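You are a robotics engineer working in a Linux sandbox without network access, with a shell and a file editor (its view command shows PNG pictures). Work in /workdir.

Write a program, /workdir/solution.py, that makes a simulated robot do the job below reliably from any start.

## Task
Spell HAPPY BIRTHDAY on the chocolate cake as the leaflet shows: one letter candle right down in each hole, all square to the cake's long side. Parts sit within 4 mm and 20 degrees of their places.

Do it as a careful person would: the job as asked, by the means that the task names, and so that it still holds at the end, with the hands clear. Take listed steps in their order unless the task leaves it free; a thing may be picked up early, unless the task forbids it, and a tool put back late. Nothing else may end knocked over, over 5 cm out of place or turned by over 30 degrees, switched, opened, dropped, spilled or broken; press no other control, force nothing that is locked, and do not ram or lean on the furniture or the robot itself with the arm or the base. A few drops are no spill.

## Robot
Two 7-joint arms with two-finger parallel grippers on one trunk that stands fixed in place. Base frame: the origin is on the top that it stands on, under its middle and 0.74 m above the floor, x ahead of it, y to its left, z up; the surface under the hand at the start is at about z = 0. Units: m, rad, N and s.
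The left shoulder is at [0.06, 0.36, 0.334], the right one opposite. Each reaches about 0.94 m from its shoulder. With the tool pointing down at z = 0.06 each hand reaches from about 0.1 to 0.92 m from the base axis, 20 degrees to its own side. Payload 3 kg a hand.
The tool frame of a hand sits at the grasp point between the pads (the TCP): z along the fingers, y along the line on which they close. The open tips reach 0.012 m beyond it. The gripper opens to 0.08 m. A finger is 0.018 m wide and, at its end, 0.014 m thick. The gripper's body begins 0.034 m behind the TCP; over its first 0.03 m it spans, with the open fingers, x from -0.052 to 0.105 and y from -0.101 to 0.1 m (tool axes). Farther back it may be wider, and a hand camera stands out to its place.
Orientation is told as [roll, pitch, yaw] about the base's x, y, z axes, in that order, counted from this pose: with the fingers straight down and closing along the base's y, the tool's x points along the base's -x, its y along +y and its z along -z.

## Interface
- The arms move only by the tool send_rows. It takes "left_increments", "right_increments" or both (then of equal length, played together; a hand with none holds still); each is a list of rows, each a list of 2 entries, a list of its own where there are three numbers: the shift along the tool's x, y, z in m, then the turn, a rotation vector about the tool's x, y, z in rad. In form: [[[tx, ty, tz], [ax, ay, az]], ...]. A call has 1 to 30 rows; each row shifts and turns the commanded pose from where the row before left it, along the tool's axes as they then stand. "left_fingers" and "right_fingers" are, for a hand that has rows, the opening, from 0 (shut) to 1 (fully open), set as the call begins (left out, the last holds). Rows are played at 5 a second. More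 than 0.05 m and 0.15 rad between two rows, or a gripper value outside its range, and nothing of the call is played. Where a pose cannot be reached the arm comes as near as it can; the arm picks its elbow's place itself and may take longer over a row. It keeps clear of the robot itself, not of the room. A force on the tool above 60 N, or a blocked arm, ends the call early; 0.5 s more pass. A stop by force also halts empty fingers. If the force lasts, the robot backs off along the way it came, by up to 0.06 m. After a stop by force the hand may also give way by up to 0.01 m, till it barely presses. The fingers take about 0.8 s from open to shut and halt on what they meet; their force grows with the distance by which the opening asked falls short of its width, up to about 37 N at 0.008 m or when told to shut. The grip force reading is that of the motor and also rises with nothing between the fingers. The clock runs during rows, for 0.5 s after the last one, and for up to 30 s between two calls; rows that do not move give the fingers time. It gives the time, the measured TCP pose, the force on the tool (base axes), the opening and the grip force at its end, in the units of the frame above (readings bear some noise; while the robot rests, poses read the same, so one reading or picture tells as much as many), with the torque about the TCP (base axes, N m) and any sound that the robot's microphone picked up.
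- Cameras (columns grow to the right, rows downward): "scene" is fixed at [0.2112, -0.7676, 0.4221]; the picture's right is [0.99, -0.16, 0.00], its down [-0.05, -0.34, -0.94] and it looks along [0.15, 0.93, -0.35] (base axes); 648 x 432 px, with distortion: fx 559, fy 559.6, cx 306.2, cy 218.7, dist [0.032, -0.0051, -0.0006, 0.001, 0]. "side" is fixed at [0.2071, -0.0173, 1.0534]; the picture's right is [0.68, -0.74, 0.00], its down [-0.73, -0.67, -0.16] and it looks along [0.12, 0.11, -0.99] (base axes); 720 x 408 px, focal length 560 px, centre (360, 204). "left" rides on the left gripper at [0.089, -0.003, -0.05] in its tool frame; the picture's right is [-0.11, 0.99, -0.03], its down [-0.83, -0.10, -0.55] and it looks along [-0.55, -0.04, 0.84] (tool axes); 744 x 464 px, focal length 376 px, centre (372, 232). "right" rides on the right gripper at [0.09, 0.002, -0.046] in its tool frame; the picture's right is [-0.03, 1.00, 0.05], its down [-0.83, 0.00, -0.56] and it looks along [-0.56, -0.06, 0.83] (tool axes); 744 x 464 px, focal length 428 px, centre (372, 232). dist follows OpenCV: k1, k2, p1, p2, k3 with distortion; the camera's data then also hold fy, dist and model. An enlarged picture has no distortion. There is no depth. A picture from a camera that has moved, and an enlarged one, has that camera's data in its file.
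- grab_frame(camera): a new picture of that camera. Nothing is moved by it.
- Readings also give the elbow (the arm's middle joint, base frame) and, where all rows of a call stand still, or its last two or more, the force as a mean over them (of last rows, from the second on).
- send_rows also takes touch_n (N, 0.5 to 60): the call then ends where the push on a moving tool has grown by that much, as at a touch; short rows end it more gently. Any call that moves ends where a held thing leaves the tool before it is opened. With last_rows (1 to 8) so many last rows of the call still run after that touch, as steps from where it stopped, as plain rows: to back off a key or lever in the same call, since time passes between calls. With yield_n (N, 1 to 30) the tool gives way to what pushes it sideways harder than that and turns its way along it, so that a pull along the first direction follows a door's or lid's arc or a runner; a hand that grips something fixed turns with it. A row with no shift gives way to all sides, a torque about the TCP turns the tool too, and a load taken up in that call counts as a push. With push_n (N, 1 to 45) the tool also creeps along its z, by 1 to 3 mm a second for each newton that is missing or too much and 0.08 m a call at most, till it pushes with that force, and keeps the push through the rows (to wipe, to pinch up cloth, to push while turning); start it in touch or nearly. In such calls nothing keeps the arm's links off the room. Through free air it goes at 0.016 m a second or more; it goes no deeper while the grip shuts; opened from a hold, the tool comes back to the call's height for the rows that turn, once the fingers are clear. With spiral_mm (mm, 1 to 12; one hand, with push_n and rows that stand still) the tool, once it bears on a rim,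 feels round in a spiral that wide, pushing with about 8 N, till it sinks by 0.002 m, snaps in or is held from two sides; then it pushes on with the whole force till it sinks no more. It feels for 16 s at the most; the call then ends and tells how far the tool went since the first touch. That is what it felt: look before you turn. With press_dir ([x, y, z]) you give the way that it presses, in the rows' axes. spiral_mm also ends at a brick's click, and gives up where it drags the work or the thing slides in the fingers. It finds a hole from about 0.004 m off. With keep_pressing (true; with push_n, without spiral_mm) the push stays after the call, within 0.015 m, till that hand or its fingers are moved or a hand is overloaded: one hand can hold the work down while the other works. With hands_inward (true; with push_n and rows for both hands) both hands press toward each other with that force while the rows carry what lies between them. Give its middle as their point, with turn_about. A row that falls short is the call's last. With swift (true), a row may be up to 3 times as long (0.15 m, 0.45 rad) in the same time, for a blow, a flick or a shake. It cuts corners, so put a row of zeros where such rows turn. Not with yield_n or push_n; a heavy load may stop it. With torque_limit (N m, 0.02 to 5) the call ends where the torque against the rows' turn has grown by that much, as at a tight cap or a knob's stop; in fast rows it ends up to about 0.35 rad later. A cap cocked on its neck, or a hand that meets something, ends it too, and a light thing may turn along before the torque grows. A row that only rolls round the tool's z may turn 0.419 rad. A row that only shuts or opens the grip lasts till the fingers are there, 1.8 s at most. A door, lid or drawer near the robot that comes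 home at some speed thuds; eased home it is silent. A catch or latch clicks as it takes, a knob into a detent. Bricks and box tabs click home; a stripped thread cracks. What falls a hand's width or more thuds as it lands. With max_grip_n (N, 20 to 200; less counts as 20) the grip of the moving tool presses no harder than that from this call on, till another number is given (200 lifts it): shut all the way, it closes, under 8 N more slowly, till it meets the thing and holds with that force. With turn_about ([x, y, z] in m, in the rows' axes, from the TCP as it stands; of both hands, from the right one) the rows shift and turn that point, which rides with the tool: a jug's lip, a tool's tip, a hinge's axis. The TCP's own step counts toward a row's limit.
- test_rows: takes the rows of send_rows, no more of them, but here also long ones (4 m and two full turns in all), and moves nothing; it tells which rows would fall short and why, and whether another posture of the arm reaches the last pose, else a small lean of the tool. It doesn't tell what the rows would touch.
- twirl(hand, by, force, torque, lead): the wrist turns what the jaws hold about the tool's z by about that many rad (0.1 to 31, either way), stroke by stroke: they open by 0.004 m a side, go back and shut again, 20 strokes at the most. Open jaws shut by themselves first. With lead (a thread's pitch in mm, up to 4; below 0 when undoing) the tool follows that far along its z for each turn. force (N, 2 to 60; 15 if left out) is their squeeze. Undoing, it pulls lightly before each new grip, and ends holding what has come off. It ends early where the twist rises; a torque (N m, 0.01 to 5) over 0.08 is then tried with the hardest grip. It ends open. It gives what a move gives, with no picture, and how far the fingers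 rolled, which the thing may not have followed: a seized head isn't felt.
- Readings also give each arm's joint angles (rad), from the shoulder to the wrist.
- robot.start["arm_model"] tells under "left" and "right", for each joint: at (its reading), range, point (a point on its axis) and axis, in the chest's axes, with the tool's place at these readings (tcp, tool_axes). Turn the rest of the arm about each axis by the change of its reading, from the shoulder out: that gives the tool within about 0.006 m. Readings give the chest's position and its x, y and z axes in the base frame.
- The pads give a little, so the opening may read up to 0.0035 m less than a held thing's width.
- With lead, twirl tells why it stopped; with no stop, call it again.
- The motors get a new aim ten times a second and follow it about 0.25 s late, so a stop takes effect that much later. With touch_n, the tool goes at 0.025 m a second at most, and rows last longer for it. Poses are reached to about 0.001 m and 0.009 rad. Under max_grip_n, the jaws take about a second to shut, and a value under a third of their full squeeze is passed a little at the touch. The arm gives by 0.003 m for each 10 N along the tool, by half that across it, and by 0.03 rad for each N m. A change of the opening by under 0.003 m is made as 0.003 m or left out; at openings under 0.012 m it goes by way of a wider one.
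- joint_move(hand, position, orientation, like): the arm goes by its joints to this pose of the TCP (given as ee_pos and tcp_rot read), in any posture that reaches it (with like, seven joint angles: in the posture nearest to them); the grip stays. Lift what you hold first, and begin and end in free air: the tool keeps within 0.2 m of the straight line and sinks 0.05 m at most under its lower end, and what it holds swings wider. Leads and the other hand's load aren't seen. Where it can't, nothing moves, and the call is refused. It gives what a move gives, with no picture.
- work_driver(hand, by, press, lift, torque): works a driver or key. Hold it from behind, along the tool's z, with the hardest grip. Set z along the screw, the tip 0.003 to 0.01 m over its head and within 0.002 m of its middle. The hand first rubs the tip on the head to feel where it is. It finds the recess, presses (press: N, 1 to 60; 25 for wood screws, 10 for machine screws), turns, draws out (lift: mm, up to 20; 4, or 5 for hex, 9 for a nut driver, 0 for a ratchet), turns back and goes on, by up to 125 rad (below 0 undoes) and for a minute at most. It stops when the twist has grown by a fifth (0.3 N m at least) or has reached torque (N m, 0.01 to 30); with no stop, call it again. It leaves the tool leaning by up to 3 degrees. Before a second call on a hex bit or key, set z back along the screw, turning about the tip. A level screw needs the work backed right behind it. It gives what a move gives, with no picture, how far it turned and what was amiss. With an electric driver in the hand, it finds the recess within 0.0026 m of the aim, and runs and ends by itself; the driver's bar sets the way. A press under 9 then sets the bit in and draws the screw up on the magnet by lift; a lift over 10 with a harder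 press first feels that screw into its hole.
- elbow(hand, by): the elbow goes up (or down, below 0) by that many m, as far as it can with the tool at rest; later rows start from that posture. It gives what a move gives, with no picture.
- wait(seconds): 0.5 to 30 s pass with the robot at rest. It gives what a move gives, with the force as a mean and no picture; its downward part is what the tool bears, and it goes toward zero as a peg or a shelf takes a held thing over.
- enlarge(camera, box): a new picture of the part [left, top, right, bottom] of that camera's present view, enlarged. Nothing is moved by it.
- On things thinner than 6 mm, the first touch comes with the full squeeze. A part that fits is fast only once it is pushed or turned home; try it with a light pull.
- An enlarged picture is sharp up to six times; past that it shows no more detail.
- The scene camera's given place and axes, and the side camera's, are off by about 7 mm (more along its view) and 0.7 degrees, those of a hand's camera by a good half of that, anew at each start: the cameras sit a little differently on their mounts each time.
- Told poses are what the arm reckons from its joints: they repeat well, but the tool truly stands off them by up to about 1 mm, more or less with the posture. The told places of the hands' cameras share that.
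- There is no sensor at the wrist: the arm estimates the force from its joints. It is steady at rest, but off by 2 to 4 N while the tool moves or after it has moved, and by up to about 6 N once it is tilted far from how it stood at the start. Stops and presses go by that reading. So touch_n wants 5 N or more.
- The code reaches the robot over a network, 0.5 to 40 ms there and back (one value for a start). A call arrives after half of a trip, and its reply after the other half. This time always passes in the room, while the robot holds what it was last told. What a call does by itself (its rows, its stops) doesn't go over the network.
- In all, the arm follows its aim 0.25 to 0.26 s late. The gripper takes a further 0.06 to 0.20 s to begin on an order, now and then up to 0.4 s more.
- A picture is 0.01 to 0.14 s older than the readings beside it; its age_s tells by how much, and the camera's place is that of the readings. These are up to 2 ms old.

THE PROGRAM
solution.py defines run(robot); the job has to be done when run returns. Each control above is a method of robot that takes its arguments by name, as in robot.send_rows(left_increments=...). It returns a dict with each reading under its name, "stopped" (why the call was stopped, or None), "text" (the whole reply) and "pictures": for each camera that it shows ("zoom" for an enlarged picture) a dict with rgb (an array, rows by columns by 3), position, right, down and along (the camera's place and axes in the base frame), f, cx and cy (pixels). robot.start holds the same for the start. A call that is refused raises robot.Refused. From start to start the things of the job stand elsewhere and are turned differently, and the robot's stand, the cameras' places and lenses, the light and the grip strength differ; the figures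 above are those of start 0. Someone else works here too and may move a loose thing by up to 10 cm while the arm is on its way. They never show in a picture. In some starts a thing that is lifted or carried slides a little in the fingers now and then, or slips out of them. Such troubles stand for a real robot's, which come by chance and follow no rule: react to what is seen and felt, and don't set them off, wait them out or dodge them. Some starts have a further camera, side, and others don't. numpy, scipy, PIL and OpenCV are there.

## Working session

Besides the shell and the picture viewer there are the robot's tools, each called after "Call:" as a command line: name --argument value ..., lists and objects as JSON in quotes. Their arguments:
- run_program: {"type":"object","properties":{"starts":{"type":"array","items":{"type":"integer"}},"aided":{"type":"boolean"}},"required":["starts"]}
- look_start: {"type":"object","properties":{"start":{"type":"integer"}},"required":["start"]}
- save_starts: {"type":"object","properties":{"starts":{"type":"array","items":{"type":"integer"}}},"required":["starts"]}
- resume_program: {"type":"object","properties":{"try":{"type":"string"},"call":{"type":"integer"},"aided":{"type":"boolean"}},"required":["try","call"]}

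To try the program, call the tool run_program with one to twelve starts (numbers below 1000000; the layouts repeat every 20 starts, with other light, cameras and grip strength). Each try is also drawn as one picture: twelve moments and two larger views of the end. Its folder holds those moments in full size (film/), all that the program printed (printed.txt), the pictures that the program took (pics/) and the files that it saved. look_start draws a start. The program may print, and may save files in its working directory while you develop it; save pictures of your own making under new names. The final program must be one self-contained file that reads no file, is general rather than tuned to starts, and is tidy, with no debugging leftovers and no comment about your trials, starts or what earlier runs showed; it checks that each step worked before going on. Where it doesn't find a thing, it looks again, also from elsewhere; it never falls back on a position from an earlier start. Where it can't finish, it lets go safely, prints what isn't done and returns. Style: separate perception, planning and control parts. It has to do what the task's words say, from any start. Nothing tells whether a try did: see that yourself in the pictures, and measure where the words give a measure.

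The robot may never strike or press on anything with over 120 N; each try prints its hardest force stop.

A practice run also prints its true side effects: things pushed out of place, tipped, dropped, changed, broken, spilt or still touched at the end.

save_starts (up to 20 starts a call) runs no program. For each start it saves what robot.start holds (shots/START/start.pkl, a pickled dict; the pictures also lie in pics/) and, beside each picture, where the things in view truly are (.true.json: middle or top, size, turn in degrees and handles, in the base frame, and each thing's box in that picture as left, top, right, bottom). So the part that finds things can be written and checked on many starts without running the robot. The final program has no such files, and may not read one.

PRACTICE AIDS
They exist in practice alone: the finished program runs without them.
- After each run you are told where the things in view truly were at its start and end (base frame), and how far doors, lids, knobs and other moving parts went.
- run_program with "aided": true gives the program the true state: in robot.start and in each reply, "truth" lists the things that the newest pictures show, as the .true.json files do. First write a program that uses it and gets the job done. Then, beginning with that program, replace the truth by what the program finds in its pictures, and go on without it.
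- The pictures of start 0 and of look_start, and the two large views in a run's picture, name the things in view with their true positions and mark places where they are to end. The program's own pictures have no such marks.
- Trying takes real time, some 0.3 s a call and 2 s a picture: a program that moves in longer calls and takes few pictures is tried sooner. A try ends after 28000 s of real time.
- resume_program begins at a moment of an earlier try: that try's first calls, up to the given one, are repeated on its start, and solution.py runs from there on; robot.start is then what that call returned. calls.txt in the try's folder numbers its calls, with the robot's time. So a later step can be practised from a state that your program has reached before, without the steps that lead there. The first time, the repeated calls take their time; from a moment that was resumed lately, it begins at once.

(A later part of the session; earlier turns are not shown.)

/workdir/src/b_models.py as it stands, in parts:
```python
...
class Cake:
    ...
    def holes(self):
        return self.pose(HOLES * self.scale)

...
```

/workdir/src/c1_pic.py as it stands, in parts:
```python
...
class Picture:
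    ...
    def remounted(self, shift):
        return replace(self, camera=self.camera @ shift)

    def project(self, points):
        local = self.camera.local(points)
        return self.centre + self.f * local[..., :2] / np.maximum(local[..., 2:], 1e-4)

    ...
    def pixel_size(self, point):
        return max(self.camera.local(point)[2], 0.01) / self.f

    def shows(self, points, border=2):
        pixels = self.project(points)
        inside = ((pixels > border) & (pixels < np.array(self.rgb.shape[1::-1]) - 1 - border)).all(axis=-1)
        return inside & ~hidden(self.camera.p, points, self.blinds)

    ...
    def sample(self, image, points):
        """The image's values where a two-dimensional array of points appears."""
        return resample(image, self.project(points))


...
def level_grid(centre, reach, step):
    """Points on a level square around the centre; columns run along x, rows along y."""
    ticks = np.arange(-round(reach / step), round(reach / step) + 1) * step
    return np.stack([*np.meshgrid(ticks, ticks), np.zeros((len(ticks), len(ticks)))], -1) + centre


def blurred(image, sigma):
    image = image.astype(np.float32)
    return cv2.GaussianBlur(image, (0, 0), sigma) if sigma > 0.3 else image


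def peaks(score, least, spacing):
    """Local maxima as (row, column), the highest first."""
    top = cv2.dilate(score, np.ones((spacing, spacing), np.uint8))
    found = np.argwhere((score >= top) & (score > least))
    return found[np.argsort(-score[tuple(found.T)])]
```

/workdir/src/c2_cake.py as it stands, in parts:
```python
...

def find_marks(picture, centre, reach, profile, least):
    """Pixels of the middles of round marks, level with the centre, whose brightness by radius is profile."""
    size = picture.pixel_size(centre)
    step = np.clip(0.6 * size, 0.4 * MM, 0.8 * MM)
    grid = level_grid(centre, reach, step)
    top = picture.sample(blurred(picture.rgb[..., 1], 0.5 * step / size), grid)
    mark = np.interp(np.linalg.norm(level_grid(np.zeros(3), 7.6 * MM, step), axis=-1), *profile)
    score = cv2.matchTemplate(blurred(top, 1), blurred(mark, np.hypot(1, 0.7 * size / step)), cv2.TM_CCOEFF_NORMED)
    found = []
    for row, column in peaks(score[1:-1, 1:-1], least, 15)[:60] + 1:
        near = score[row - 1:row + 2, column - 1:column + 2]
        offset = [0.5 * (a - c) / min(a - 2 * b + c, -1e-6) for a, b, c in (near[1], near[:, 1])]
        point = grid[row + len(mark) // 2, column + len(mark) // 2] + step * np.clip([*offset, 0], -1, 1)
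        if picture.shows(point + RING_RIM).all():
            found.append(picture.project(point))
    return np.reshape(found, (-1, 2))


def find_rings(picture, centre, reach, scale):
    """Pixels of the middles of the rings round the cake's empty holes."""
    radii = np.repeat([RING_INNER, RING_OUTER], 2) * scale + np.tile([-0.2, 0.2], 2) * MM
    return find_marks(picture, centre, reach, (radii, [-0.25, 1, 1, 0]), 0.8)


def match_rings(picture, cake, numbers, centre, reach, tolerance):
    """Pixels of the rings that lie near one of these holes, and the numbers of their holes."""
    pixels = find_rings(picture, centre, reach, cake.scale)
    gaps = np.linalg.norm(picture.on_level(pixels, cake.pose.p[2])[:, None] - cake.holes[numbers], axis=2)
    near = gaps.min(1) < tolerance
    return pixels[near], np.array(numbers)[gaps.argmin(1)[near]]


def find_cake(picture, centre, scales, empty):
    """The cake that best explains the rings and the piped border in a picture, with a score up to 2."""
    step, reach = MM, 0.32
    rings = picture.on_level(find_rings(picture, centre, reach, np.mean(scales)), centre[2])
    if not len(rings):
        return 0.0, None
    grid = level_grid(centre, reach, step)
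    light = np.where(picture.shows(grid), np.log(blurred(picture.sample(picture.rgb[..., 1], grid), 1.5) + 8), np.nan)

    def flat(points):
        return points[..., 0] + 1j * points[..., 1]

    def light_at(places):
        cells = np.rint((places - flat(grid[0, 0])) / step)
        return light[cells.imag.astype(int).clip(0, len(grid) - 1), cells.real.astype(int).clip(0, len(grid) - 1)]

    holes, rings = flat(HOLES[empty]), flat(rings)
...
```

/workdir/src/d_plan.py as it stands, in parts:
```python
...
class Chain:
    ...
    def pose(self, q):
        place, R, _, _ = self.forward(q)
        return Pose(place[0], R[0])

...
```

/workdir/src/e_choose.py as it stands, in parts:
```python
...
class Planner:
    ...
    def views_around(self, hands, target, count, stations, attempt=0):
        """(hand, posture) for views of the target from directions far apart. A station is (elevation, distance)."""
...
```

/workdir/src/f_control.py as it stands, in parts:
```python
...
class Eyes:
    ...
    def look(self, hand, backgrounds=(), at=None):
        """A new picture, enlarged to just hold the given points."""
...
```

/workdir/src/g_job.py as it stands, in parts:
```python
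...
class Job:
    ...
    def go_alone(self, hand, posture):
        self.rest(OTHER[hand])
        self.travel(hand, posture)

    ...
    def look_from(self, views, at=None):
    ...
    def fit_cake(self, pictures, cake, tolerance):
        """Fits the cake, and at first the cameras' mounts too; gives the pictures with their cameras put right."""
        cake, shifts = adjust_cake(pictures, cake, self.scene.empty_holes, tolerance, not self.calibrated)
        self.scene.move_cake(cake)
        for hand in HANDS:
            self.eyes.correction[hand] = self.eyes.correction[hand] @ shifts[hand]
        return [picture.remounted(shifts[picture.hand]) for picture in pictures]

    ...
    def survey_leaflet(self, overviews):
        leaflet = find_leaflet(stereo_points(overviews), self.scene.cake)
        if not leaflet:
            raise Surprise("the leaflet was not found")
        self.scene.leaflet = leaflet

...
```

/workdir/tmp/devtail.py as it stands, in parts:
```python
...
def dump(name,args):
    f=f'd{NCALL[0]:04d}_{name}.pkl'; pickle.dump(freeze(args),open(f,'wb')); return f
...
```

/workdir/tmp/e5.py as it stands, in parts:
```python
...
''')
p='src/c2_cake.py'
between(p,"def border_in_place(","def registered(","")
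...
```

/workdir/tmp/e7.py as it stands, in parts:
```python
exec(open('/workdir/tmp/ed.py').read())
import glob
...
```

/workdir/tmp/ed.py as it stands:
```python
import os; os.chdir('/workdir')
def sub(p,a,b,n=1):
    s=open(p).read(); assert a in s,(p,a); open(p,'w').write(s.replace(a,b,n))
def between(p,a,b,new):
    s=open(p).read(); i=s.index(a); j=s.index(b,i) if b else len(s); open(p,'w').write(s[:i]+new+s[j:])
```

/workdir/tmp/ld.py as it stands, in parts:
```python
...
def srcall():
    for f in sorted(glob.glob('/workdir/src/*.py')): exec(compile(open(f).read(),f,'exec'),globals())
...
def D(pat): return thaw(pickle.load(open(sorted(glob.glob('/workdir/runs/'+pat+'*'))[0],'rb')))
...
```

View /workdir/tmp/m.png

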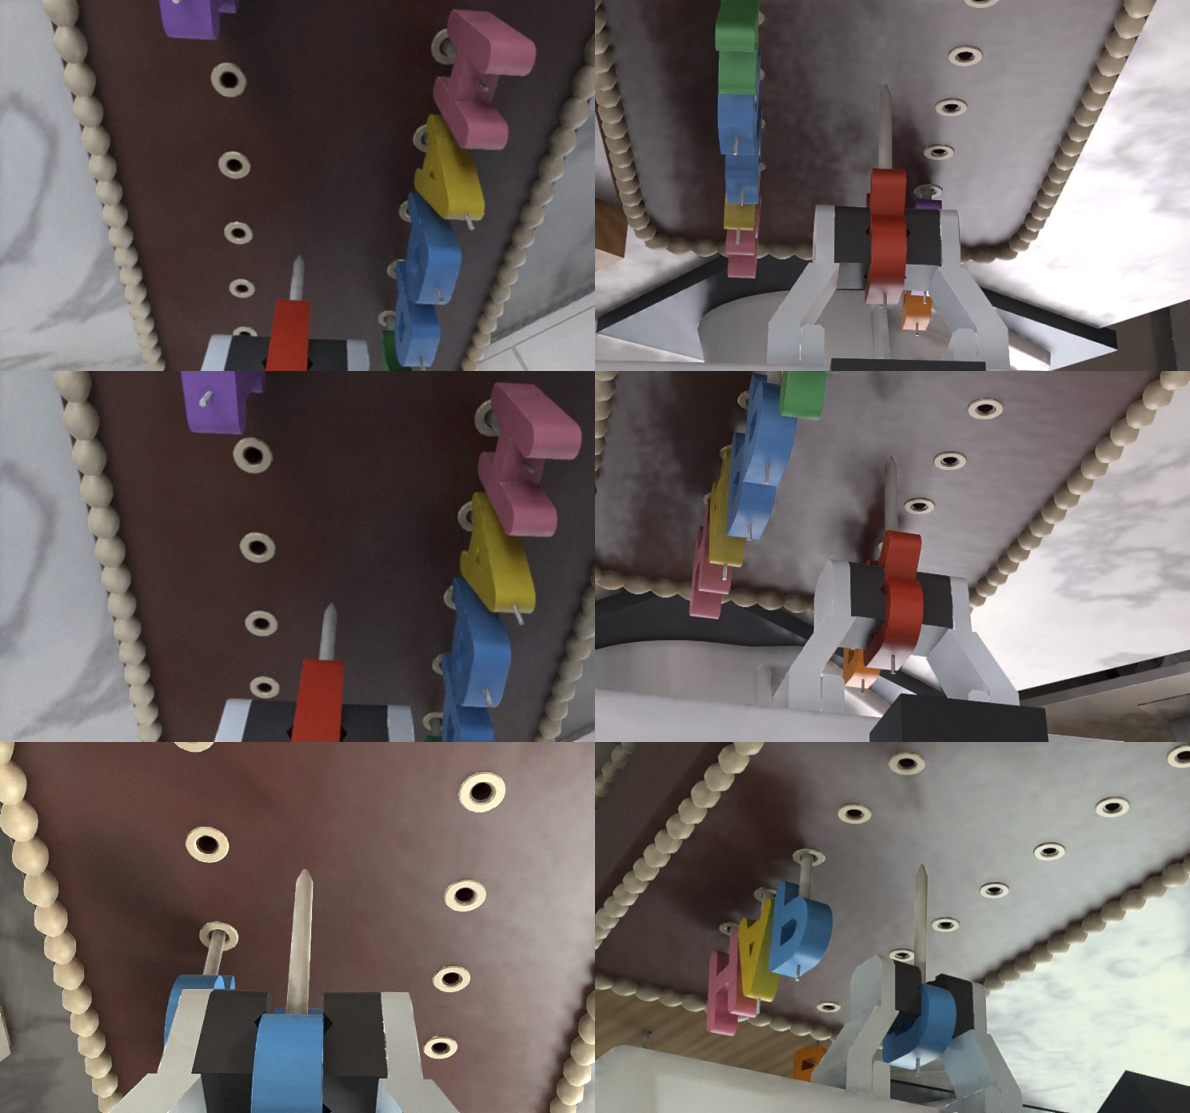

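```bash
cd /workdir && grep -E "PICK|confirm|stands|candles" runs/021_start12/log.txt | cut -c1-250 | sed -n '1,60p'
```

```text
  42    59   11/  53   stands [(array([0.263, 0.314, 0.005]), array([0.114, 0.101, 0.013])), (array([ 0.314, -0.32 ,  0.005]), array([0.093, 0.101, 0.013]))] [ 0.212 -0.195]
  68    99   26/ 103   candles 13 of 13 Y[263. 319.] P[272. 259.] Y[330. 391.] T[339. 330.] A[348. 270.] H[253. 379.] B[196. 247.] A[ 314. -261.] P[ 315. -323.] I[ 393. -385.] R[ 238. -263.] H[ 392. -323.] D[ 391. -260.]
  68    99   26/ 104 PICK 0 H left [ 0.253  0.379 -0.001] w 25 tilt 34.0 2.31 [-0.01  -0.45  -0.106  2.916 -0.032  1.267 -3.095]
  76   126   26/ 120   confirm H sup 0.91 [] tip [-0.4 -1.2 -0.1] mid [-0.4 -1.2 -0.1] rot [ 0.  -0.  -0.6] true err [2.2 0.2 1.6] tilt 3 yaw -83.0
  78   128   26/ 123   confirm H sup 0.82 [] tip [ 0.  -0.9 -0.3] mid [ 0.  -0.9 -0.3] rot [-0.  -0.  -0.5] true err [3.  0.3 1.2] tilt 3 yaw -83.0
  99   156   37/ 166 PICK 1 A left [ 0.314 -0.261 -0.001] w 9 tilt 0.0 1.08 [ 0.809  0.573  0.435  1.705 -0.29   0.927  0.023]
 106   177   37/ 179   confirm A sup 0.86 [] tip [0.8 1.  0. ] mid [0.8 1.2 0. ] rot [-0.1  0.  -5.3] true err [-1.2  0.8  1.5] tilt 3 yaw -81.0
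 108   179   37/ 181   confirm A sup 0.90 [] tip [1.3 0.2 0. ] mid [1.3 0.2 0. ] rot [ 0.  0. -2.] true err [-1.6  2.   1.5] tilt 3 yaw -81.0
 130   212   45/ 240 PICK 2 P left [ 0.315 -0.323 -0.001] w 9 tilt 0.0 1.84 [ 0.605  0.938  0.891  1.362 -0.743  1.188 -3.339]
 136   228   45/ 250   confirm P sup 0.87 [] tip [ 1.2 -2.1 -0. ] mid [ 1.2 -2.1 -0. ] rot [-0.1 -0.   2.2] true err [ 0.  -0.3  1.6] tilt 5 yaw -99.0
 138   230   45/ 251   confirm P sup 0.83 [] tip [0.1 0.4 0. ] mid [0.1 0.4 0. ] rot [-0.  -0.  -0.6] true err [ 0.4 -0.4  1.6] tilt 5 yaw -99.0
 166   265   51/ 320 PICK 3 P right [ 0.272  0.259 -0.002] w 9 tilt 0.0 1.07 [ 0.839  0.528  0.453  1.781 -0.286  0.897 -0.141]
 174   280   52/ 330   confirm P sup 0.90 [] tip [-0.3  0.3  0. ] mid [-0.3  0.2  0. ] rot [ 0.1 -0.   0.1] true err [0.3 1.1 0.8] tilt 3 yaw -90.0
 176   282   52/ 332   confirm P sup 0.89 [] tip [-0.5 -0.7  0.1] mid [-0.5 -0.8  0.1] rot [ 0.1  0.  -0.1] true err [-0.4  1.6  0.9] tilt 3 yaw -90.0
 199   313   59/ 391 PICK 4 Y right [ 0.263  0.319 -0.001] w 9 tilt 0.0 1.57 [ 0.597  0.905  0.944  1.474 -0.769  1.16  -0.198]
 206   326   59/ 399   confirm Y sup 0.88 [] tip [-0.4  0.7  0.1] mid [-0.4  0.7  0.1] rot [0.  0.  0.5] true err [0.7 0.5 1.2] tilt 3 yaw -72.0
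 208   328   59/ 401   confirm Y sup 0.98 [] tip [-0.1  0.6 -0. ] mid [-0.1  0.6 -0. ] rot [-0.   0.   0.1] true err [0.2 0.3 1.2] tilt 3 yaw -72.0
 232   362   64/ 448 PICK 5 B right [ 0.196  0.247 -0.002] w 9 tilt 24.0 2.43 [ 0.359  0.543  0.902  2.153 -0.519  0.326 -3.351]
 241   376   64/ 458   confirm B sup 0.85 [] tip [ 1.  -0.1 -0. ] mid [ 1.  -0.3 -0. ] rot [ 0.2 -0.   1.2] true err [0.6 0.2 0.9] tilt 3 yaw -76.0
 243   378   64/ 460   confirm B sup 0.76 [] tip [ 0.3  0.9 -0. ] mid [ 0.3  0.8 -0. ] rot [ 0.1 -0.   0.9] true err [1.5 0.1 0.9] tilt 3 yaw -76.0
 291   454   80/ 664 PICK 6 I right [ 0.393 -0.385 -0.001] w 9 tilt 0.0 0.81 [-0.937 -0.618  1.004  2.864  0.753  0.797  0.929]
 298   468   80/ 673   confirm I sup 0.53 [] tip [-5.3 -3.9 -0.2] mid [-5.3 -4.  -0.2] rot [ 0.1 -0.  -5. ] true err [-0.   1.4  1.4] tilt 2 yaw -87.0
 300   470   80/ 675   confirm I sup 0.53 [] tip [ 0.9  0.5 -0. ] mid [ 0.8  0.4 -0. ] rot [ 0.1 -0.  -0.7] true err [0.4 0.6 1.4] tilt 2 yaw -87.0
 322   501   84/ 724 PICK 7 R left [ 0.238 -0.263 -0.001] w 9 tilt 0.0 1.38 [ 0.799  0.531  0.552  1.81  -0.347  0.897 -0.002]
 328   510   85/ 731   confirm R sup 0.82 [] tip [-2.1 -5.5  0.1] mid [-2.1 -5.5  0.1] rot [-0.1 -0.  -3.2] true err [-0.6  1.2  1.4] tilt 5 yaw -89.0
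 330   512   85/ 733   confirm R sup 0.86 [] tip [ 0.  -0.4 -0.1] mid [ 0.  -0.3 -0.1] rot [-0.1 -0.  -0.4] true err [-1.   1.1  1.3] tilt 5 yaw -89.0
 355   546   89/ 805 PICK 8 T right [ 0.339  0.33  -0.002] w 9 tilt 0.0 1.29 [ 0.832  0.843  0.518  1.283 -0.423  1.123 -0.256]
 362   558   89/ 813   confirm T sup 0.74 [] tip [ 0.5  0.3 -0. ] mid [ 0.5  0.3 -0. ] rot [-0.  -0.  -0.3] true err [0.8 1.7 0.6] tilt 3 yaw -86.0
 364   560   89/ 815   confirm T sup 0.89 [] tip [0.2 0.7 0. ] mid [0.2 0.7 0. ] rot [ 0.1  0.  -0.5] true err [0.1 1.9 0.6] tilt 3 yaw -86.0
 387   592   94/ 860 PICK 9 H right [ 0.392 -0.323 -0.001] w 9 tilt 12.0 0.81 [-0.55  -0.476  0.684  2.889  0.778  0.749  1.17 ]
 394   603   94/ 867   confirm H sup 0.25 [] tip [ 3.7  8.8 -0.3] mid [ 3.7  8.9 -0.3] rot [-0.   0.   1.7] true err [-0.1  0.8  1.8] tilt 5 yaw -95.0
 410   618   99/ 888   stands [(array([0.263, 0.312, 0.005]), array([0.114, 0.103, 0.013])), (array([ 0.308, -0.32 ,  0.005]), array([0.102, 0.091, 0.013]))] [ 0.212 -0.197]
 434   659  104/ 920   candles 4 of 4 Y[329. 391.] A[348. 269.] H[ 385. -321.] D[ 386. -260.]
 434   659  105/ 922 PICK 9 H left [ 0.385 -0.321 -0.002] w 9 tilt 0.0 1.27 [ 0.854  0.856  0.413  1.218 -0.341  1.134 -0.287]
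 441   674  106/ 931   confirm H sup 0.71 [] tip [0.9 0.9 0.1] mid [0.9 1.  0.1] rot [-0.1 -0.  -5.8] true err [-1.8  1.   1. ] tilt 5 yaw -95.0
 443   676  106/ 933   confirm H sup 0.73 [] tip [0.4 0.  0. ] mid [0.4 0.1 0. ] rot [-0.1  0.  -0.5] true err [-1.8  1.5  1. ] tilt 5 yaw -95.0
 466   710  109/ 991 PICK 10 D left [ 0.386 -0.26  -0.001] w 9 tilt 0.0 0.93 [ 0.904  0.628  0.223  1.564 -0.158  0.968 -0.176]
 473   721  109/ 999   confirm D sup 0.18 [] tip [-1.3 -0.1 -0.2] mid [-1.3 -0.1 -0.2] rot [ 0.   0.  -4.5] true err [7.1 0.  1.2] tilt 7 yaw -77.0
 487   734  113/1014   stands [(array([0.263, 0.312, 0.005]), array([0.113, 0.103, 0.013])), (array([ 0.306, -0.317,  0.005]), array([0.093, 0.102, 0.013]))] [ 0.209 -0.202]
 510   773  118/1045   candles 3 of 3 A[348. 270.] Y[329. 391.] D[ 383. -258.]
 510   773  120/1047 PICK 10 D right [ 0.383 -0.258 -0.002] w 9 tilt 12.0 0.65 [ 0.316 -0.355  0.057  2.877 -0.305  0.671 -1.191]
 514   781  120/1052   confirm D sup 0.78 [] tip [-1.3 -0.   0.1] mid [-1.3 -0.2  0.1] rot [ 0.2 -0.  -0. ] true err [0.4 1.2 0.7] tilt 7 yaw -77.0
 516   783  120/1053   confirm D sup 0.85 [] tip [-0.2 -0.2 -0.1] mid [-0.2 -0.4 -0.1] rot [0.2 0.  0. ] true err [-0.   1.3  0.6] tilt 7 yaw -77.0
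 546   820  125/1124 PICK 11 A right [ 0.348  0.27  -0.001] w 9 tilt 0.0 0.94 [ 0.836  0.627  0.372  1.597 -0.263  0.966 -0.461]
 553   832  125/1131   confirm A sup 0.97 [] tip [-0.5  0.4 -0. ] mid [-0.5  0.5 -0. ] rot [-0.1  0.   0.2] true err [0.4 0.2 1.9] tilt 4 yaw -79.0
 555   834  125/1133   confirm A sup 0.95 [] tip [0.1 0.3 0. ] mid [0.1 0.4 0. ] rot [-0.1  0.  -0. ] true err [0.  0.3 1.9] tilt 4 yaw -79.0
 583   869  132/1183 PICK 12 Y right [ 0.329  0.391 -0.   ] w 9 tilt 12.0 1.61 [ 0.798  0.976  0.661  1.184 -0.573  0.957 -3.201]
 590   886  133/1193   confirm Y sup 0.94 [] tip [-0.2 -0.1 -0. ] mid [-0.2 -0.2 -0. ] rot [ 0.  0. -0.] true err [0.8 0.2 2.2] tilt 4 yaw -93.0
 592   888  133/1195   confirm Y sup 0.88 [] tip [-0.1  0.5 -0. ] mid [-0.1  0.5 -0. ] rot [0.  0.  0.1] true err [0.3 0.1 2.2] tilt 4 yaw -93.0
```

```bash
cd /workdir && python - <<'E'
exec(open('tmp/ed.py').read())
p='src/c2_cake.py'
between(p,'def find_marks','def find_cake','''def find_rings(picture, centre, reach, scale):
    """Pixels of the middles of the rings round the cake's empty holes, which lie level with the centre."""
    size = picture.pixel_size(centre)
    step = np.clip(0.6 * size, 0.4 * MM, 0.8 * MM)
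    grid = level_grid(centre, reach, step)
    top = blurred(picture.sample(blurred(picture.rgb[..., 1], 0.5 * step / size), grid), 1)
    radius = np.linalg.norm(level_grid(np.zeros(3), 7.6 * MM, step), axis=-1)
    bounds = np.repeat([RING_INNER, RING_OUTER], 2) * scale + np.tile([-0.2, 0.2], 2) * MM
    marks = [np.interp(radius, bounds, [0, 1, 1, icing]) for icing in (0.2, 0.65)]      # matt, and with glare
    score = np.max([cv2.matchTemplate(top, blurred(mark, np.hypot(1, 0.7 * size / step)), cv2.TM_CCOEFF_NORMED)
                    for mark in marks], axis=0)
    found = []
    for row, column in peaks(score[1:-1, 1:-1], 0.8, 15)[:60] + 1:
        near = score[row - 1:row + 2, column - 1:column + 2]
        offset = [0.5 * (a - c) / min(a - 2 * b + c, -1e-6) for a, b, c in (near[1], near[:, 1])]
        point = grid[row + len(radius) // 2, column + len(radius) // 2] + step * np.clip([*offset, 0], -1, 1)
        if picture.shows(point + RING_RIM).all():
            found.append(picture.project(point))
    return np.reshape(found, (-1, 2))


def match_rings(picture, cake, numbers, centre, reach, tolerance):
    """Pixels of the rings that appear near one of these holes, and the numbers of their holes."""
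    pixels = find_rings(picture, centre, reach, cake.scale)
    gaps = np.linalg.norm(pixels[:, None] - picture.project(cake.holes[numbers]), axis=2) * picture.pixel_size(centre)
    rows, columns = np.nonzero((gaps < tolerance) & (gaps == gaps.min(axis=1, keepdims=True, initial=np.inf)))
    return pixels[rows], np.array(numbers, int)[columns]


''')
E
cat > tmp/x2.py <<'E'
exec(open('/workdir/tmp/ld.py').read()); srcall()
import collections
for s in (7,8,9,10,11,12,13,14):
    sc=D(f'021_start{s}/d*_end'); cake=sc.cake; out=[]
    for f in sorted(glob.glob(f'/workdir/runs/021_start{s}/d*_locate_held.pkl')):
        c,tool,pics,*_=D(f[len('/workdir/runs/'):])
        p=pics[-1]; t=c.pose.p.copy(); t[2]=cake.pose.p[2]
        px=find_rings(p,t,0.08,cake.scale)
        g=np.linalg.norm(px[:,None]-p.project(cake.holes),axis=2).min(1)*p.pixel_size(t)*1000 if len(px) else np.zeros(0)
        out.append(f'{(g<3).sum()}'+(f'+{np.round(g[g>=1.5],1)}' if (g>=1.5).any() else ''))
    print(s,' '.join(out))
E
python tmp/x2.py
```

```text
7 4 5 8 5 4 5 4 5 5 4 1 2 1 5 4 4 6 1 2 1 2 3 4 4 1 2 1 1
8 4 3 4 5 3 7 3 5 8 7 6 3 5 5 2 6 3 4 4 2 1 3 1 1 1 2 2 1 2 1 2 3 4 1 2 3 3 3 2 1 1
9 4+[2.4 2.8 1.8 2.3] 3+[2.7 2.7 2.5] 5+[2.9 2.2 2.4 1.9] 3+[2.8 2.2 2.5] 5+[2.3 2.5 2.9 2.5 3.2 3.1 3.6 2.8] 7+[2.9 3.  2.9 3.  2.9 2.9 2.9] 3+[2.6 3.3 3.  2.7 3.8 3.3 2.9] 0+[3.1 3.1 3.1 3.1 3.1 3.1] 1+[3.1 3.3 3.  3.2 2.9] 4+[2.3 2.2 2.2 2.4] 3+[2.9 3.  2.7 2.5] 6 5 6 4 5 1 1 1 1 2 3 1 4 3 1 3 3 1 1 1 3 3 2 3 1 1
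10 7 4 8 6 5 4 5 4 2 2 3 4 3 2 1 3 1 2 1 2 4 6 1 4 3 4 1 2 1 2
11 7 6 10 8 7 7 7 6 6 6 4 6 1 3 1 3 3 4 2 4 3 3 5 4 1 2 3 4 3 1 2 1 1
12 5 6 8 6 4 5+[1.6 1.6] 5 5 5 3 5 5 2 3 2 2 2 2 2 3 1 1 4 3 3 1 1 4 3 1 1 1 1 1 1 1 1 1 1
13 4 7 4 6 7 6 4 3 4 3 3 2 2 3 3 3 1 3 3 5 2 4 2 5 3 1 2 2 4 2 1 2 1 2 2 1 1 1
14 4 3 5 5 5 3 3 4 6 6 4 4 3 3 1 2 4 3 3 4 3 4 4 4 1 2 2 1 2 2 2 1 1
```

```bash
cd /workdir && cat src/*.py > solution.py && cat >> solution.py <<'E'

import pickle
def run(robot):
    job=Job(robot); scene=job.scene; data=[]
    overviews = job.look_from([(hand, q) for hand in HANDS for q in job.planner.overviews(hand, 0)])
    raw=[(p,'ov') for p in overviews]
    score, cake = max((find_cake(picture, WORK_CENTRE, np.arange(0.86, 1.13, 0.02), scene.empty_holes) for picture in overviews), key=first)
    cake0=cake
    job.survey_leaflet(job.fit_cake(overviews, cake, 14*MM))
    for hand in HANDS[::-1]:
        for tag,n,st in (('std',3,CAKE_STATIONS),('low',2,((32,0.26),(36,0.3),(40,0.26))),('high',2,((88,0.22),(84,0.28)))):
            for h,q in job.planner.views_around([hand], cake.pose.p, n, st, 0):
                try:
                    job.go_alone(h,q); raw.append((job.look(h).remounted(job.eyes.correction[h].inv()),tag))
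                except Setback as e: print(e)
    for p,tag in raw:
        px,nr=match_rings(p.remounted(job.eyes.correction[p.hand]),scene.cake,scene.empty_holes,scene.cake.pose.p,0.14,9*MM)
        data.append((tag,p.hand,p.camera.p,p.camera.R,p.f,p.centre,px,nr))
    pickle.dump((data,(cake0.pose.p,cake0.pose.R,cake0.scale),[t for t in job.rig.reading['truth'] if 'cake' in t['name']]),open('cal.pkl','wb'))
    print(len(data))
E
```

```text
(no output)
```

Call:
run_program --starts '[13,7,10,12,8,9,15,16,17,19]' --aided true

```text
start 13: the program ran to its end; ended at 99 s after 66 calls; force stops 0; side effects: none; picture: runs/025_start13/film.png
truly, at the start (base frame, m): chocolate sheet cake middle [0.291, 0.062, 0.027], turned -53.0 degrees; letter h candle middle [0.427, -0.245, 0.027], turned -59.0 degrees; letter a candle middle [0.407, 0.329, 0.027], turned -92.0 degrees; letter p candle middle [0.368, -0.286, 0.027], turned -63.0 degrees; letter p candle middle [0.335, 0.334, 0.027], turned -103.0 degrees; letter y candle middle [0.416, 0.443, 0.027], turned -106.0 degrees; letter b candle middle [0.261, 0.339, 0.027], turned -94.0 degrees; letter i candle middle [0.461, -0.29, 0.027], turned -54.0 degrees; letter r candle middle [0.274, -0.284, 0.027], turned -56.0 degrees; letter t candle middle [0.41, 0.387, 0.027], turned -99.0 degrees; letter h candle middle [0.341, 0.448, 0.027], turned -96.0 degrees; letter d candle middle [0.391, -0.196, 0.027], turned -41.0 degrees; letter a candle middle [0.334, -0.239, 0.027], turned -45.0 degrees; letter y candle middle [0.34, 0.39, 0.027], turned -85.0 degrees; birthday greeting leaflet middle [0.591, 0.117, 0.124], turned -95.0 degrees; large candle stand middle [0.338, 0.391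, 0.004], turned -94.0 degrees
truly, at the end (base frame, m): chocolate sheet cake middle [0.291, 0.062, 0.027], turned -53.0 degrees; letter h candle middle [0.427, -0.245, 0.027], turned -59.0 degrees; letter a candle middle [0.407, 0.329, 0.027], turned -92.0 degrees; letter p candle middle [0.368, -0.286, 0.027], turned -63.0 degrees; letter p candle middle [0.335, 0.334, 0.027], turned -103.0 degrees; letter y candle middle [0.416, 0.443, 0.027], turned -106.0 degrees; letter b candle middle [0.261, 0.339, 0.027], turned -94.0 degrees; letter i candle middle [0.461, -0.29, 0.027], turned -54.0 degrees; letter r candle middle [0.274, -0.284, 0.027], turned -56.0 degrees; letter t candle middle [0.41, 0.387, 0.027], turned -99.0 degrees; letter h candle middle [0.341, 0.448, 0.027], turned -96.0 degrees; letter d candle middle [0.391, -0.196, 0.027], turned -41.0 degrees; letter a candle middle [0.334, -0.239, 0.027], turned -45.0 degrees; letter y candle middle [0.34, 0.39, 0.027], turned -85.0 degrees; birthday greeting leaflet middle [0.591, 0.117, 0.124], turned -95.0 degrees; large candle stand middle [0.338, 0.391, 0.004], turned -94.0 degrees
20

start 7: the program ran to its end; ended at 96 s after 62 calls; force stops 0; side effects: none; picture: runs/025_start7/film.png
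truly, at the start (base frame, m): chocolate sheet cake middle [0.306, 0.039, 0.03], turned -1.0 degrees; letter h candle middle [0.492, -0.313, 0.031], turned -99.0 degrees; letter a candle middle [0.409, 0.362, 0.031], turned -79.0 degrees; letter p candle middle [0.417, -0.306, 0.031], turned -100.0 degrees; letter p candle middle [0.332, 0.35, 0.031], turned -90.0 degrees; letter y candle middle [0.388, 0.482, 0.031], turned -93.0 degrees; letter b candle middle [0.255, 0.337, 0.031], turned -76.0 degrees; letter i candle middle [0.489, -0.375, 0.031], turned -92.0 degrees; letter r candle middle [0.343, -0.239, 0.031], turned -96.0 degrees; letter t candle middle [0.399, 0.423, 0.031], turned -86.0 degrees; letter h candle middle [0.311, 0.47, 0.031], turned -83.0 degrees; letter d candle middle [0.497, -0.249, 0.031], turned -82.0 degrees; letter a candle middle [0.421, -0.244, 0.031], turned -85.0 degrees; letter y candle middle [0.322, 0.408, 0.031], turned -72.0 degrees; birthday greeting leaflet middle [0.62, 0.113, 0.125], turned -84.0 degrees; large candle stand middle [0.322, 0.41, 0.006], turned -81.0 degrees
truly, at the end (base frame, m): chocolate sheet cake middle [0.306, 0.039, 0.03], turned -1.0 degrees; letter h candle middle [0.492, -0.313, 0.031], turned -99.0 degrees; letter a candle middle [0.409, 0.362, 0.031], turned -79.0 degrees; letter p candle middle [0.417, -0.306, 0.031], turned -100.0 degrees; letter p candle middle [0.332, 0.35, 0.031], turned -90.0 degrees; letter y candle middle [0.388, 0.482, 0.031], turned -93.0 degrees; letter b candle middle [0.255, 0.337, 0.031], turned -76.0 degrees; letter i candle middle [0.489, -0.375, 0.031], turned -92.0 degrees; letter r candle middle [0.343, -0.239, 0.031], turned -96.0 degrees; letter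 t candle middle [0.399, 0.423, 0.031], turned -86.0 degrees; letter h candle middle [0.311, 0.47, 0.031], turned -83.0 degrees; letter d candle middle [0.497, -0.249, 0.031], turned -82.0 degrees; letter a candle middle [0.421, -0.244, 0.031], turned -85.0 degrees; letter y candle middle [0.322, 0.408, 0.031], turned -72.0 degrees; birthday greeting leaflet middle [0.62, 0.113, 0.125], turned -84.0 degrees; large candle stand middle [0.322, 0.41, 0.006], turned -81.0 degrees
20

start 10: the program ran to its end; ended at 97 s after 64 calls; force stops 0; side effects: none; picture: runs/025_start10/film.png
truly, at the start (base frame, m): chocolate sheet cake middle [0.289, -0.072, 0.031], turned 159.0 degrees; letter h candle middle [0.45, -0.327, 0.032], turned -98.0 degrees; letter a candle middle [0.35, 0.21, 0.032], turned -120.0 degrees; letter p candle middle [0.374, -0.323, 0.032], turned -102.0 degrees; letter p candle middle [0.276, 0.225, 0.032], turned -110.0 degrees; letter y candle middle [0.373, 0.327, 0.032], turned -113.0 degrees; letter b candle middle [0.201, 0.239, 0.032], turned -96.0 degrees; letter i candle middle [0.447, -0.386, 0.032], turned -96.0 degrees; letter r candle middle [0.299, -0.26, 0.032], turned -95.0 degrees; letter t candle middle [0.361, 0.27, 0.032], turned -106.0 degrees; letter h candle middle [0.299, 0.341, 0.032], turned -103.0 degrees; letter d candle middle [0.45, -0.264, 0.032], turned -80.0 degrees; letter a candle middle [0.374, -0.262, 0.032], turned -84.0 degrees; letter y candle middle [0.288, 0.282, 0.032], turned -92.0 degrees; birthday greeting leaflet middle [0.585, -0.073, 0.127], turned -85.0 degrees; small candle stand middle [0.373, -0.324, 0.007], turned -92.0 degrees
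truly, at the end (base frame, m): chocolate sheet cake middle [0.289, -0.072, 0.031], turned 159.0 degrees; letter h candle middle [0.45, -0.327, 0.032], turned -98.0 degrees; letter a candle middle [0.35, 0.21, 0.032], turned -120.0 degrees; letter p candle middle [0.374, -0.323, 0.032], turned -102.0 degrees; letter p candle middle [0.276, 0.225, 0.032], turned -110.0 degrees; letter y candle middle [0.373, 0.327, 0.032], turned -113.0 degrees; letter b candle middle [0.201, 0.239, 0.032], turned -96.0 degrees; letter i candle middle [0.447, -0.386, 0.032], turned -96.0 degrees; letter r candle middle [0.299, -0.26, 0.032], turned -95.0 degrees; letter t candle middle [0.361, 0.27, 0.032], turned -106.0 degrees; letter h candle middle [0.299, 0.341, 0.032], turned -103.0 degrees; letter d candle middle [0.45, -0.264, 0.032], turned -80.0 degrees; letter a candle middle [0.374, -0.262, 0.032], turned -84.0 degrees; letter y candle middle [0.288, 0.282, 0.032], turned -92.0 degrees; birthday greeting leaflet middle [0.585, -0.073, 0.127], turned -85.0 degrees; small candle stand middle [0.373, -0.324, 0.007], turned -92.0 degrees
20

start 12: the program ran to its end; ended at 79 s after 57 calls; force stops 0; side effects: none; picture: runs/025_start12/film.png
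truly, at the start (base frame, m): chocolate sheet cake middle [0.285, 0.028, 0.028], turned -95.0 degrees; letter h candle middle [0.393, -0.323, 0.029], turned -95.0 degrees; letter a candle middle [0.346, 0.27, 0.029], turned -79.0 degrees; letter p candle middle [0.316, -0.322, 0.029], turned -99.0 degrees; letter p candle middle [0.272, 0.259, 0.029], turned -90.0 degrees; letter y candle middle [0.33, 0.389, 0.029], turned -93.0 degrees; letter b candle middle [0.195, 0.247, 0.029], turned -76.0 degrees; letter i candle middle [0.394, -0.385, 0.029], turned -88.0 degrees; letter r candle middle [0.238, -0.262, 0.029], turned -90.0 degrees; letter t candle middle [0.339, 0.329, 0.029], turned -86.0 degrees; letter h candle middle [0.254, 0.378, 0.029], turned -83.0 degrees; letter d candle middle [0.39, -0.26, 0.029], turned -77.0 degrees; letter a candle middle [0.313, -0.261, 0.029], turned -81.0 degrees; letter y candle middle [0.264, 0.317, 0.029], turned -72.0 degrees; birthday greeting leaflet middle [0.563, -0.018, 0.124], turned -84.0 degrees; small candle stand middle [0.315, -0.323, 0.004], turned -89.0 degrees
truly, at the end (base frame, m): chocolate sheet cake middle [0.285, 0.028, 0.028], turned -95.0 degrees; letter h candle middle [0.393, -0.323, 0.029], turned -95.0 degrees; letter a candle middle [0.346, 0.27, 0.029], turned -79.0 degrees; letter p candle middle [0.316, -0.322, 0.029], turned -99.0 degrees; letter p candle middle [0.272, 0.259, 0.029], turned -90.0 degrees; letter y candle middle [0.33, 0.389, 0.029], turned -93.0 degrees; letter b candle middle [0.195, 0.247, 0.029], turned -76.0 degrees; letter i candle middle [0.394, -0.385, 0.029], turned -88.0 degrees; letter r candle middle [0.238, -0.262, 0.029], turned -90.0 degrees; letter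 t candle middle [0.339, 0.329, 0.029], turned -86.0 degrees; letter h candle middle [0.254, 0.378, 0.029], turned -83.0 degrees; letter d candle middle [0.39, -0.26, 0.029], turned -77.0 degrees; letter a candle middle [0.313, -0.261, 0.029], turned -81.0 degrees; letter y candle middle [0.264, 0.317, 0.029], turned -72.0 degrees; birthday greeting leaflet middle [0.563, -0.018, 0.124], turned -84.0 degrees; large candle stand middle [0.262, 0.318, 0.004], turned -81.0 degrees
20

start 8: the program ran to its end; ended at 90 s after 60 calls; force stops 0; side effects: none; picture: runs/025_start8/film.png
truly, at the start (base frame, m): chocolate sheet cake middle [0.347, -0.054, 0.026], turned -82.0 degrees; letter h candle middle [0.347, -0.375, 0.026], turned -107.0 degrees; letter a candle middle [0.408, 0.219, 0.026], turned -108.0 degrees; letter p candle middle [0.278, -0.36, 0.026], turned -111.0 degrees; letter p candle middle [0.341, 0.243, 0.026], turned -119.0 degrees; letter y candle middle [0.446, 0.325, 0.026], turned -122.0 degrees; letter b candle middle [0.273, 0.268, 0.026], turned -105.0 degrees; letter i candle middle [0.338, -0.43, 0.026], turned -106.0 degrees; letter r candle middle [0.217, -0.29, 0.026], turned -104.0 degrees; letter t candle middle [0.361, 0.295, 0.026], turned 80.0 degrees; letter h candle middle [0.379, 0.349, 0.026], turned -112.0 degrees; letter d candle middle [0.358, -0.317, 0.026], turned -89.0 degrees; letter a candle middle [0.286, -0.303, 0.026], turned -93.0 degrees; letter y candle middle [0.428, 0.273, 0.026], turned 64.0 degrees; birthday greeting leaflet middle [0.604, -0.021, 0.123], turned -92.0 degrees; large candle stand middle [0.36, 0.296, 0.003], turned -110.0 degrees
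truly, at the end (base frame, m): chocolate sheet cake middle [0.347, -0.054, 0.026], turned -82.0 degrees; letter h candle middle [0.347, -0.375, 0.026], turned -107.0 degrees; letter a candle middle [0.408, 0.219, 0.026], turned -108.0 degrees; letter p candle middle [0.278, -0.36, 0.026], turned -111.0 degrees; letter p candle middle [0.341, 0.243, 0.026], turned -119.0 degrees; letter y candle middle [0.446, 0.325, 0.026], turned -122.0 degrees; letter b candle middle [0.273, 0.268, 0.026], turned -105.0 degrees; letter i candle middle [0.338, -0.43, 0.026], turned -106.0 degrees; letter r candle middle [0.217, -0.29, 0.026], turned -104.0 degrees; letter t candle middle [0.361, 0.295, 0.026], turned 80.0 degrees; letter h candle middle [0.379, 0.349, 0.026], turned -112.0 degrees; letter d candle middle [0.358, -0.317, 0.026], turned -89.0 degrees; letter a candle middle [0.286, -0.303, 0.026], turned -93.0 degrees; letter y candle middle [0.428, 0.273, 0.026], turned 64.0 degrees; birthday greeting leaflet middle [0.604, -0.021, 0.123], turned -92.0 degrees; small candle stand middle [0.277, -0.361, 0.003], turned -101.0 degrees
20

start 9: the program ran to its end; ended at 88 s after 58 calls; force stops 0; side effects: none; picture: runs/025_start9/film.png
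truly, at the start (base frame, m): chocolate sheet cake middle [0.32, -0.093, 0.036], turned -93.0 degrees; letter h candle middle [0.327, -0.444, 0.037], turned -102.0 degrees; letter a candle middle [0.397, 0.122, 0.037], turned -95.0 degrees; letter p candle middle [0.249, -0.433, 0.037], turned -106.0 degrees; letter p candle middle [0.321, 0.132, 0.037], turned -106.0 degrees; letter y candle middle [0.415, 0.244, 0.037], turned -109.0 degrees; letter b candle middle [0.243, 0.141, 0.037], turned -109.0 degrees; letter i candle middle [0.319, -0.504, 0.037], turned -95.0 degrees; letter r candle middle [0.176, -0.363, 0.037], turned -99.0 degrees; letter t candle middle [0.405, 0.185, 0.037], turned -102.0 degrees; letter h candle middle [0.336, 0.254, 0.037], turned -99.0 degrees; letter d candle middle [0.332, -0.379, 0.037], turned -84.0 degrees; letter a candle middle [0.253, -0.371, 0.037], turned -88.0 degrees; letter y candle middle [0.329, 0.191, 0.037], turned -88.0 degrees; small candle stand middle [0.248, -0.435, 0.012], turned -96.0 degrees; birthday greeting leaflet middle [0.555, -0.182, 0.131], turned -100.0 degrees
truly, at the end (base frame, m): chocolate sheet cake middle [0.32, -0.093, 0.036], turned -93.0 degrees; letter h candle middle [0.327, -0.444, 0.037], turned -102.0 degrees; letter a candle middle [0.397, 0.122, 0.037], turned -95.0 degrees; letter p candle middle [0.249, -0.433, 0.037], turned -106.0 degrees; letter p candle middle [0.321, 0.132, 0.037], turned -106.0 degrees; letter y candle middle [0.415, 0.244, 0.037], turned -109.0 degrees; letter b candle middle [0.243, 0.141, 0.037], turned -109.0 degrees; letter i candle middle [0.319, -0.504, 0.037], turned -95.0 degrees; letter r candle middle [0.176, -0.363, 0.037], turned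 -99.0 degrees; letter t candle middle [0.405, 0.185, 0.037], turned -102.0 degrees; letter h candle middle [0.336, 0.254, 0.037], turned -99.0 degrees; letter d candle middle [0.332, -0.379, 0.037], turned -84.0 degrees; letter a candle middle [0.253, -0.371, 0.037], turned -88.0 degrees; letter y candle middle [0.329, 0.191, 0.037], turned -88.0 degrees; birthday greeting leaflet middle [0.555, -0.182, 0.131], turned -100.0 degrees; large candle stand middle [0.328, 0.193, 0.012], turned -97.0 degrees
19

start 15: the program ran to its end; ended at 88 s after 58 calls; force stops 0; side effects: none; picture: runs/025_start15/film.png
truly, at the start (base frame, m): chocolate sheet cake middle [0.342, -0.021, 0.033], turned -81.0 degrees; letter h candle middle [0.399, -0.292, 0.033], turned -82.0 degrees; letter a candle middle [0.371, 0.239, 0.033], turned -113.0 degrees; letter p candle middle [0.321, -0.308, 0.033], turned -86.0 degrees; letter p candle middle [0.301, 0.272, 0.033], turned -124.0 degrees; letter y candle middle [0.426, 0.349, 0.033], turned -127.0 degrees; letter b candle middle [0.23, 0.306, 0.033], turned -110.0 degrees; letter i candle middle [0.411, -0.352, 0.033], turned -75.0 degrees; letter r candle middle [0.23, -0.266, 0.033], turned -79.0 degrees; letter t candle middle [0.398, 0.296, 0.033], turned -121.0 degrees; letter h candle middle [0.355, 0.383, 0.033], turned -117.0 degrees; letter d candle middle [0.382, -0.229, 0.033], turned -64.0 degrees; letter a candle middle [0.305, -0.248, 0.033], turned -68.0 degrees; letter y candle middle [0.328, 0.326, 0.033], turned -106.0 degrees; birthday greeting leaflet middle [0.591, -0.016, 0.127], turned -89.0 degrees; large candle stand middle [0.327, 0.328, 0.008], turned -115.0 degrees
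truly, at the end (base frame, m): chocolate sheet cake middle [0.342, -0.021, 0.033], turned -81.0 degrees; letter h candle middle [0.399, -0.292, 0.033], turned -82.0 degrees; letter a candle middle [0.371, 0.239, 0.033], turned -113.0 degrees; letter p candle middle [0.321, -0.308, 0.033], turned -86.0 degrees; letter p candle middle [0.301, 0.272, 0.033], turned -124.0 degrees; letter y candle middle [0.426, 0.349, 0.033], turned -127.0 degrees; letter b candle middle [0.23, 0.306, 0.033], turned -110.0 degrees; letter i candle middle [0.411, -0.352, 0.033], turned -75.0 degrees; letter r candle middle [0.23, -0.266, 0.033], turned -79.0 degrees; letter t candle middle [0.398, 0.296, 0.033], turned -121.0 degrees; letter h candle middle [0.355, 0.383, 0.033], turned -117.0 degrees; letter d candle middle [0.382, -0.229, 0.033], turned -64.0 degrees; letter a candle middle [0.305, -0.248, 0.033], turned -68.0 degrees; letter y candle middle [0.328, 0.326, 0.033], turned -106.0 degrees; birthday greeting leaflet middle [0.591, -0.016, 0.127], turned -89.0 degrees; small candle stand middle [0.321, -0.31, 0.008], turned -76.0 degrees
20

start 16: the program ran to its end; ended at 88 s after 58 calls; force stops 0; side effects: none; picture: runs/025_start16/film.png
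truly, at the start (base frame, m): chocolate sheet cake middle [0.369, -0.053, 0.029], turned -110.0 degrees; letter h candle middle [0.439, -0.373, 0.03], turned -88.0 degrees; letter a candle middle [0.435, 0.205, 0.03], turned -90.0 degrees; letter p candle middle [0.368, -0.38, 0.03], turned -92.0 degrees; letter p candle middle [0.364, 0.208, 0.03], turned -101.0 degrees; letter y candle middle [0.442, 0.32, 0.03], turned -104.0 degrees; letter b candle middle [0.29, 0.21, 0.03], turned -84.0 degrees; letter i candle middle [0.447, -0.429, 0.03], turned -81.0 degrees; letter r candle middle [0.287, -0.333, 0.03], turned -85.0 degrees; letter t candle middle [0.437, 0.264, 0.03], turned -97.0 degrees; letter h candle middle [0.366, 0.322, 0.03], turned -94.0 degrees; letter d candle middle [0.431, -0.313, 0.03], turned -70.0 degrees; letter a candle middle [0.36, -0.323, 0.03], turned -60.0 degrees; letter y candle middle [0.367, 0.264, 0.03], turned -83.0 degrees; birthday greeting leaflet middle [0.621, -0.1, 0.126], turned -92.0 degrees; small candle stand middle [0.368, -0.382, 0.006], turned -82.0 degrees
truly, at the end (base frame, m): chocolate sheet cake middle [0.369, -0.053, 0.029], turned -110.0 degrees; letter h candle middle [0.439, -0.373, 0.03], turned -88.0 degrees; letter a candle middle [0.435, 0.205, 0.03], turned -90.0 degrees; letter p candle middle [0.368, -0.38, 0.03], turned -92.0 degrees; letter p candle middle [0.364, 0.208, 0.03], turned -101.0 degrees; letter y candle middle [0.442, 0.32, 0.03], turned -104.0 degrees; letter b candle middle [0.29, 0.21, 0.03], turned -84.0 degrees; letter i candle middle [0.447, -0.429, 0.03], turned -81.0 degrees; letter r candle middle [0.287, -0.333, 0.03], turned -85.0 degrees; letter t candle middle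 [0.437, 0.264, 0.03], turned -97.0 degrees; letter h candle middle [0.366, 0.322, 0.03], turned -94.0 degrees; letter d candle middle [0.431, -0.313, 0.03], turned -70.0 degrees; letter a candle middle [0.36, -0.323, 0.03], turned -60.0 degrees; letter y candle middle [0.367, 0.264, 0.03], turned -83.0 degrees; birthday greeting leaflet middle [0.621, -0.1, 0.126], turned -92.0 degrees; large candle stand middle [0.365, 0.265, 0.006], turned -92.0 degrees
20

start 17: the program ran to its end; ended at 92 s after 60 calls; force stops 0; side effects: none; picture: runs/025_start17/film.png
truly, at the start (base frame, m): chocolate sheet cake middle [0.39, 0.079, 0.034], turned -90.0 degrees; letter h candle middle [0.48, -0.295, 0.035], turned -93.0 degrees; letter a candle middle [0.412, 0.349, 0.035], turned -89.0 degrees; letter p candle middle [0.4, -0.297, 0.035], turned -97.0 degrees; letter p candle middle [0.335, 0.351, 0.035], turned -102.0 degrees; letter y candle middle [0.417, 0.472, 0.035], turned -103.0 degrees; letter b candle middle [0.256, 0.353, 0.035], turned -86.0 degrees; letter i candle middle [0.481, -0.356, 0.035], turned -86.0 degrees; letter r candle middle [0.318, -0.239, 0.035], turned -90.0 degrees; letter t candle middle [0.413, 0.412, 0.035], turned -96.0 degrees; letter h candle middle [0.339, 0.474, 0.035], turned -92.0 degrees; letter d candle middle [0.474, -0.23, 0.035], turned -75.0 degrees; letter a candle middle [0.395, -0.235, 0.035], turned -79.0 degrees; letter y candle middle [0.337, 0.411, 0.035], turned -82.0 degrees; birthday greeting leaflet middle [0.639, 0.061, 0.128], turned -88.0 degrees; large candle stand middle [0.336, 0.412, 0.009], turned -91.0 degrees
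truly, at the end (base frame, m): chocolate sheet cake middle [0.39, 0.079, 0.034], turned -90.0 degrees; letter h candle middle [0.48, -0.295, 0.035], turned -93.0 degrees; letter a candle middle [0.412, 0.349, 0.035], turned -89.0 degrees; letter p candle middle [0.4, -0.297, 0.035], turned -97.0 degrees; letter p candle middle [0.335, 0.351, 0.035], turned -102.0 degrees; letter y candle middle [0.417, 0.472, 0.035], turned -103.0 degrees; letter b candle middle [0.256, 0.353, 0.035], turned -86.0 degrees; letter i candle middle [0.481, -0.356, 0.035], turned -86.0 degrees; letter r candle middle [0.318, -0.239, 0.035], turned -90.0 degrees; letter t candle middle [0.413, 0.412, 0.035], turned -96.0 degrees; letter h candle middle [0.339, 0.474, 0.035], turned -92.0 degrees; letter d candle middle [0.474, -0.23, 0.035], turned -75.0 degrees; letter a candle middle [0.395, -0.235, 0.035], turned -79.0 degrees; letter y candle middle [0.337, 0.411, 0.035], turned -82.0 degrees; birthday greeting leaflet middle [0.639, 0.061, 0.128], turned -88.0 degrees; small candle stand middle [0.4, -0.298, 0.009], turned -87.0 degrees
20

start 19: the program ran to its end; ended at 83 s after 56 calls; force stops 0; side effects: none; picture: runs/025_start19/film.png
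truly, at the start (base frame, m): chocolate sheet cake middle [0.333, -0.083, 0.03], turned -135.0 degrees; letter h candle middle [0.46, -0.417, 0.031], turned -94.0 degrees; letter a candle middle [0.377, 0.177, 0.031], turned -114.0 degrees; letter p candle middle [0.392, -0.417, 0.031], turned -98.0 degrees; letter p candle middle [0.315, 0.208, 0.031], turned -125.0 degrees; letter y candle middle [0.425, 0.277, 0.031], turned -123.0 degrees; letter b candle middle [0.252, 0.239, 0.031], turned -111.0 degrees; letter i candle middle [0.462, -0.473, 0.031], turned -79.0 degrees; letter r candle middle [0.32, -0.363, 0.031], turned -91.0 degrees; letter t candle middle [0.402, 0.227, 0.031], turned -121.0 degrees; letter h candle middle [0.363, 0.307, 0.031], turned -118.0 degrees; letter d candle middle [0.458, -0.359, 0.031], turned -76.0 degrees; letter a candle middle [0.388, -0.361, 0.031], turned -80.0 degrees; letter y candle middle [0.338, 0.256, 0.031], turned -122.0 degrees; birthday greeting leaflet middle [0.606, 0.003, 0.129], turned -84.0 degrees; small candle stand middle [0.391, -0.418, 0.008], turned -88.0 degrees
truly, at the end (base frame, m): chocolate sheet cake middle [0.333, -0.083, 0.03], turned -135.0 degrees; letter h candle middle [0.46, -0.417, 0.031], turned -94.0 degrees; letter a candle middle [0.377, 0.177, 0.031], turned -114.0 degrees; letter p candle middle [0.392, -0.417, 0.031], turned -98.0 degrees; letter p candle middle [0.315, 0.208, 0.031], turned -125.0 degrees; letter y candle middle [0.425, 0.277, 0.031], turned -123.0 degrees; letter b candle middle [0.252, 0.239, 0.031], turned -111.0 degrees; letter i candle middle [0.462, -0.473, 0.031], turned -79.0 degrees; letter r candle middle [0.32, -0.363, 0.031], turned -91.0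 degrees; letter t candle middle [0.402, 0.227, 0.031], turned -121.0 degrees; letter h candle middle [0.363, 0.307, 0.031], turned -118.0 degrees; letter d candle middle [0.458, -0.359, 0.031], turned -76.0 degrees; letter a candle middle [0.388, -0.361, 0.031], turned -80.0 degrees; letter y candle middle [0.338, 0.256, 0.031], turned -122.0 degrees; birthday greeting leaflet middle [0.606, 0.003, 0.129], turned -84.0 degrees; small candle stand middle [0.391, -0.418, 0.008], turned -88.0 degrees
19
```

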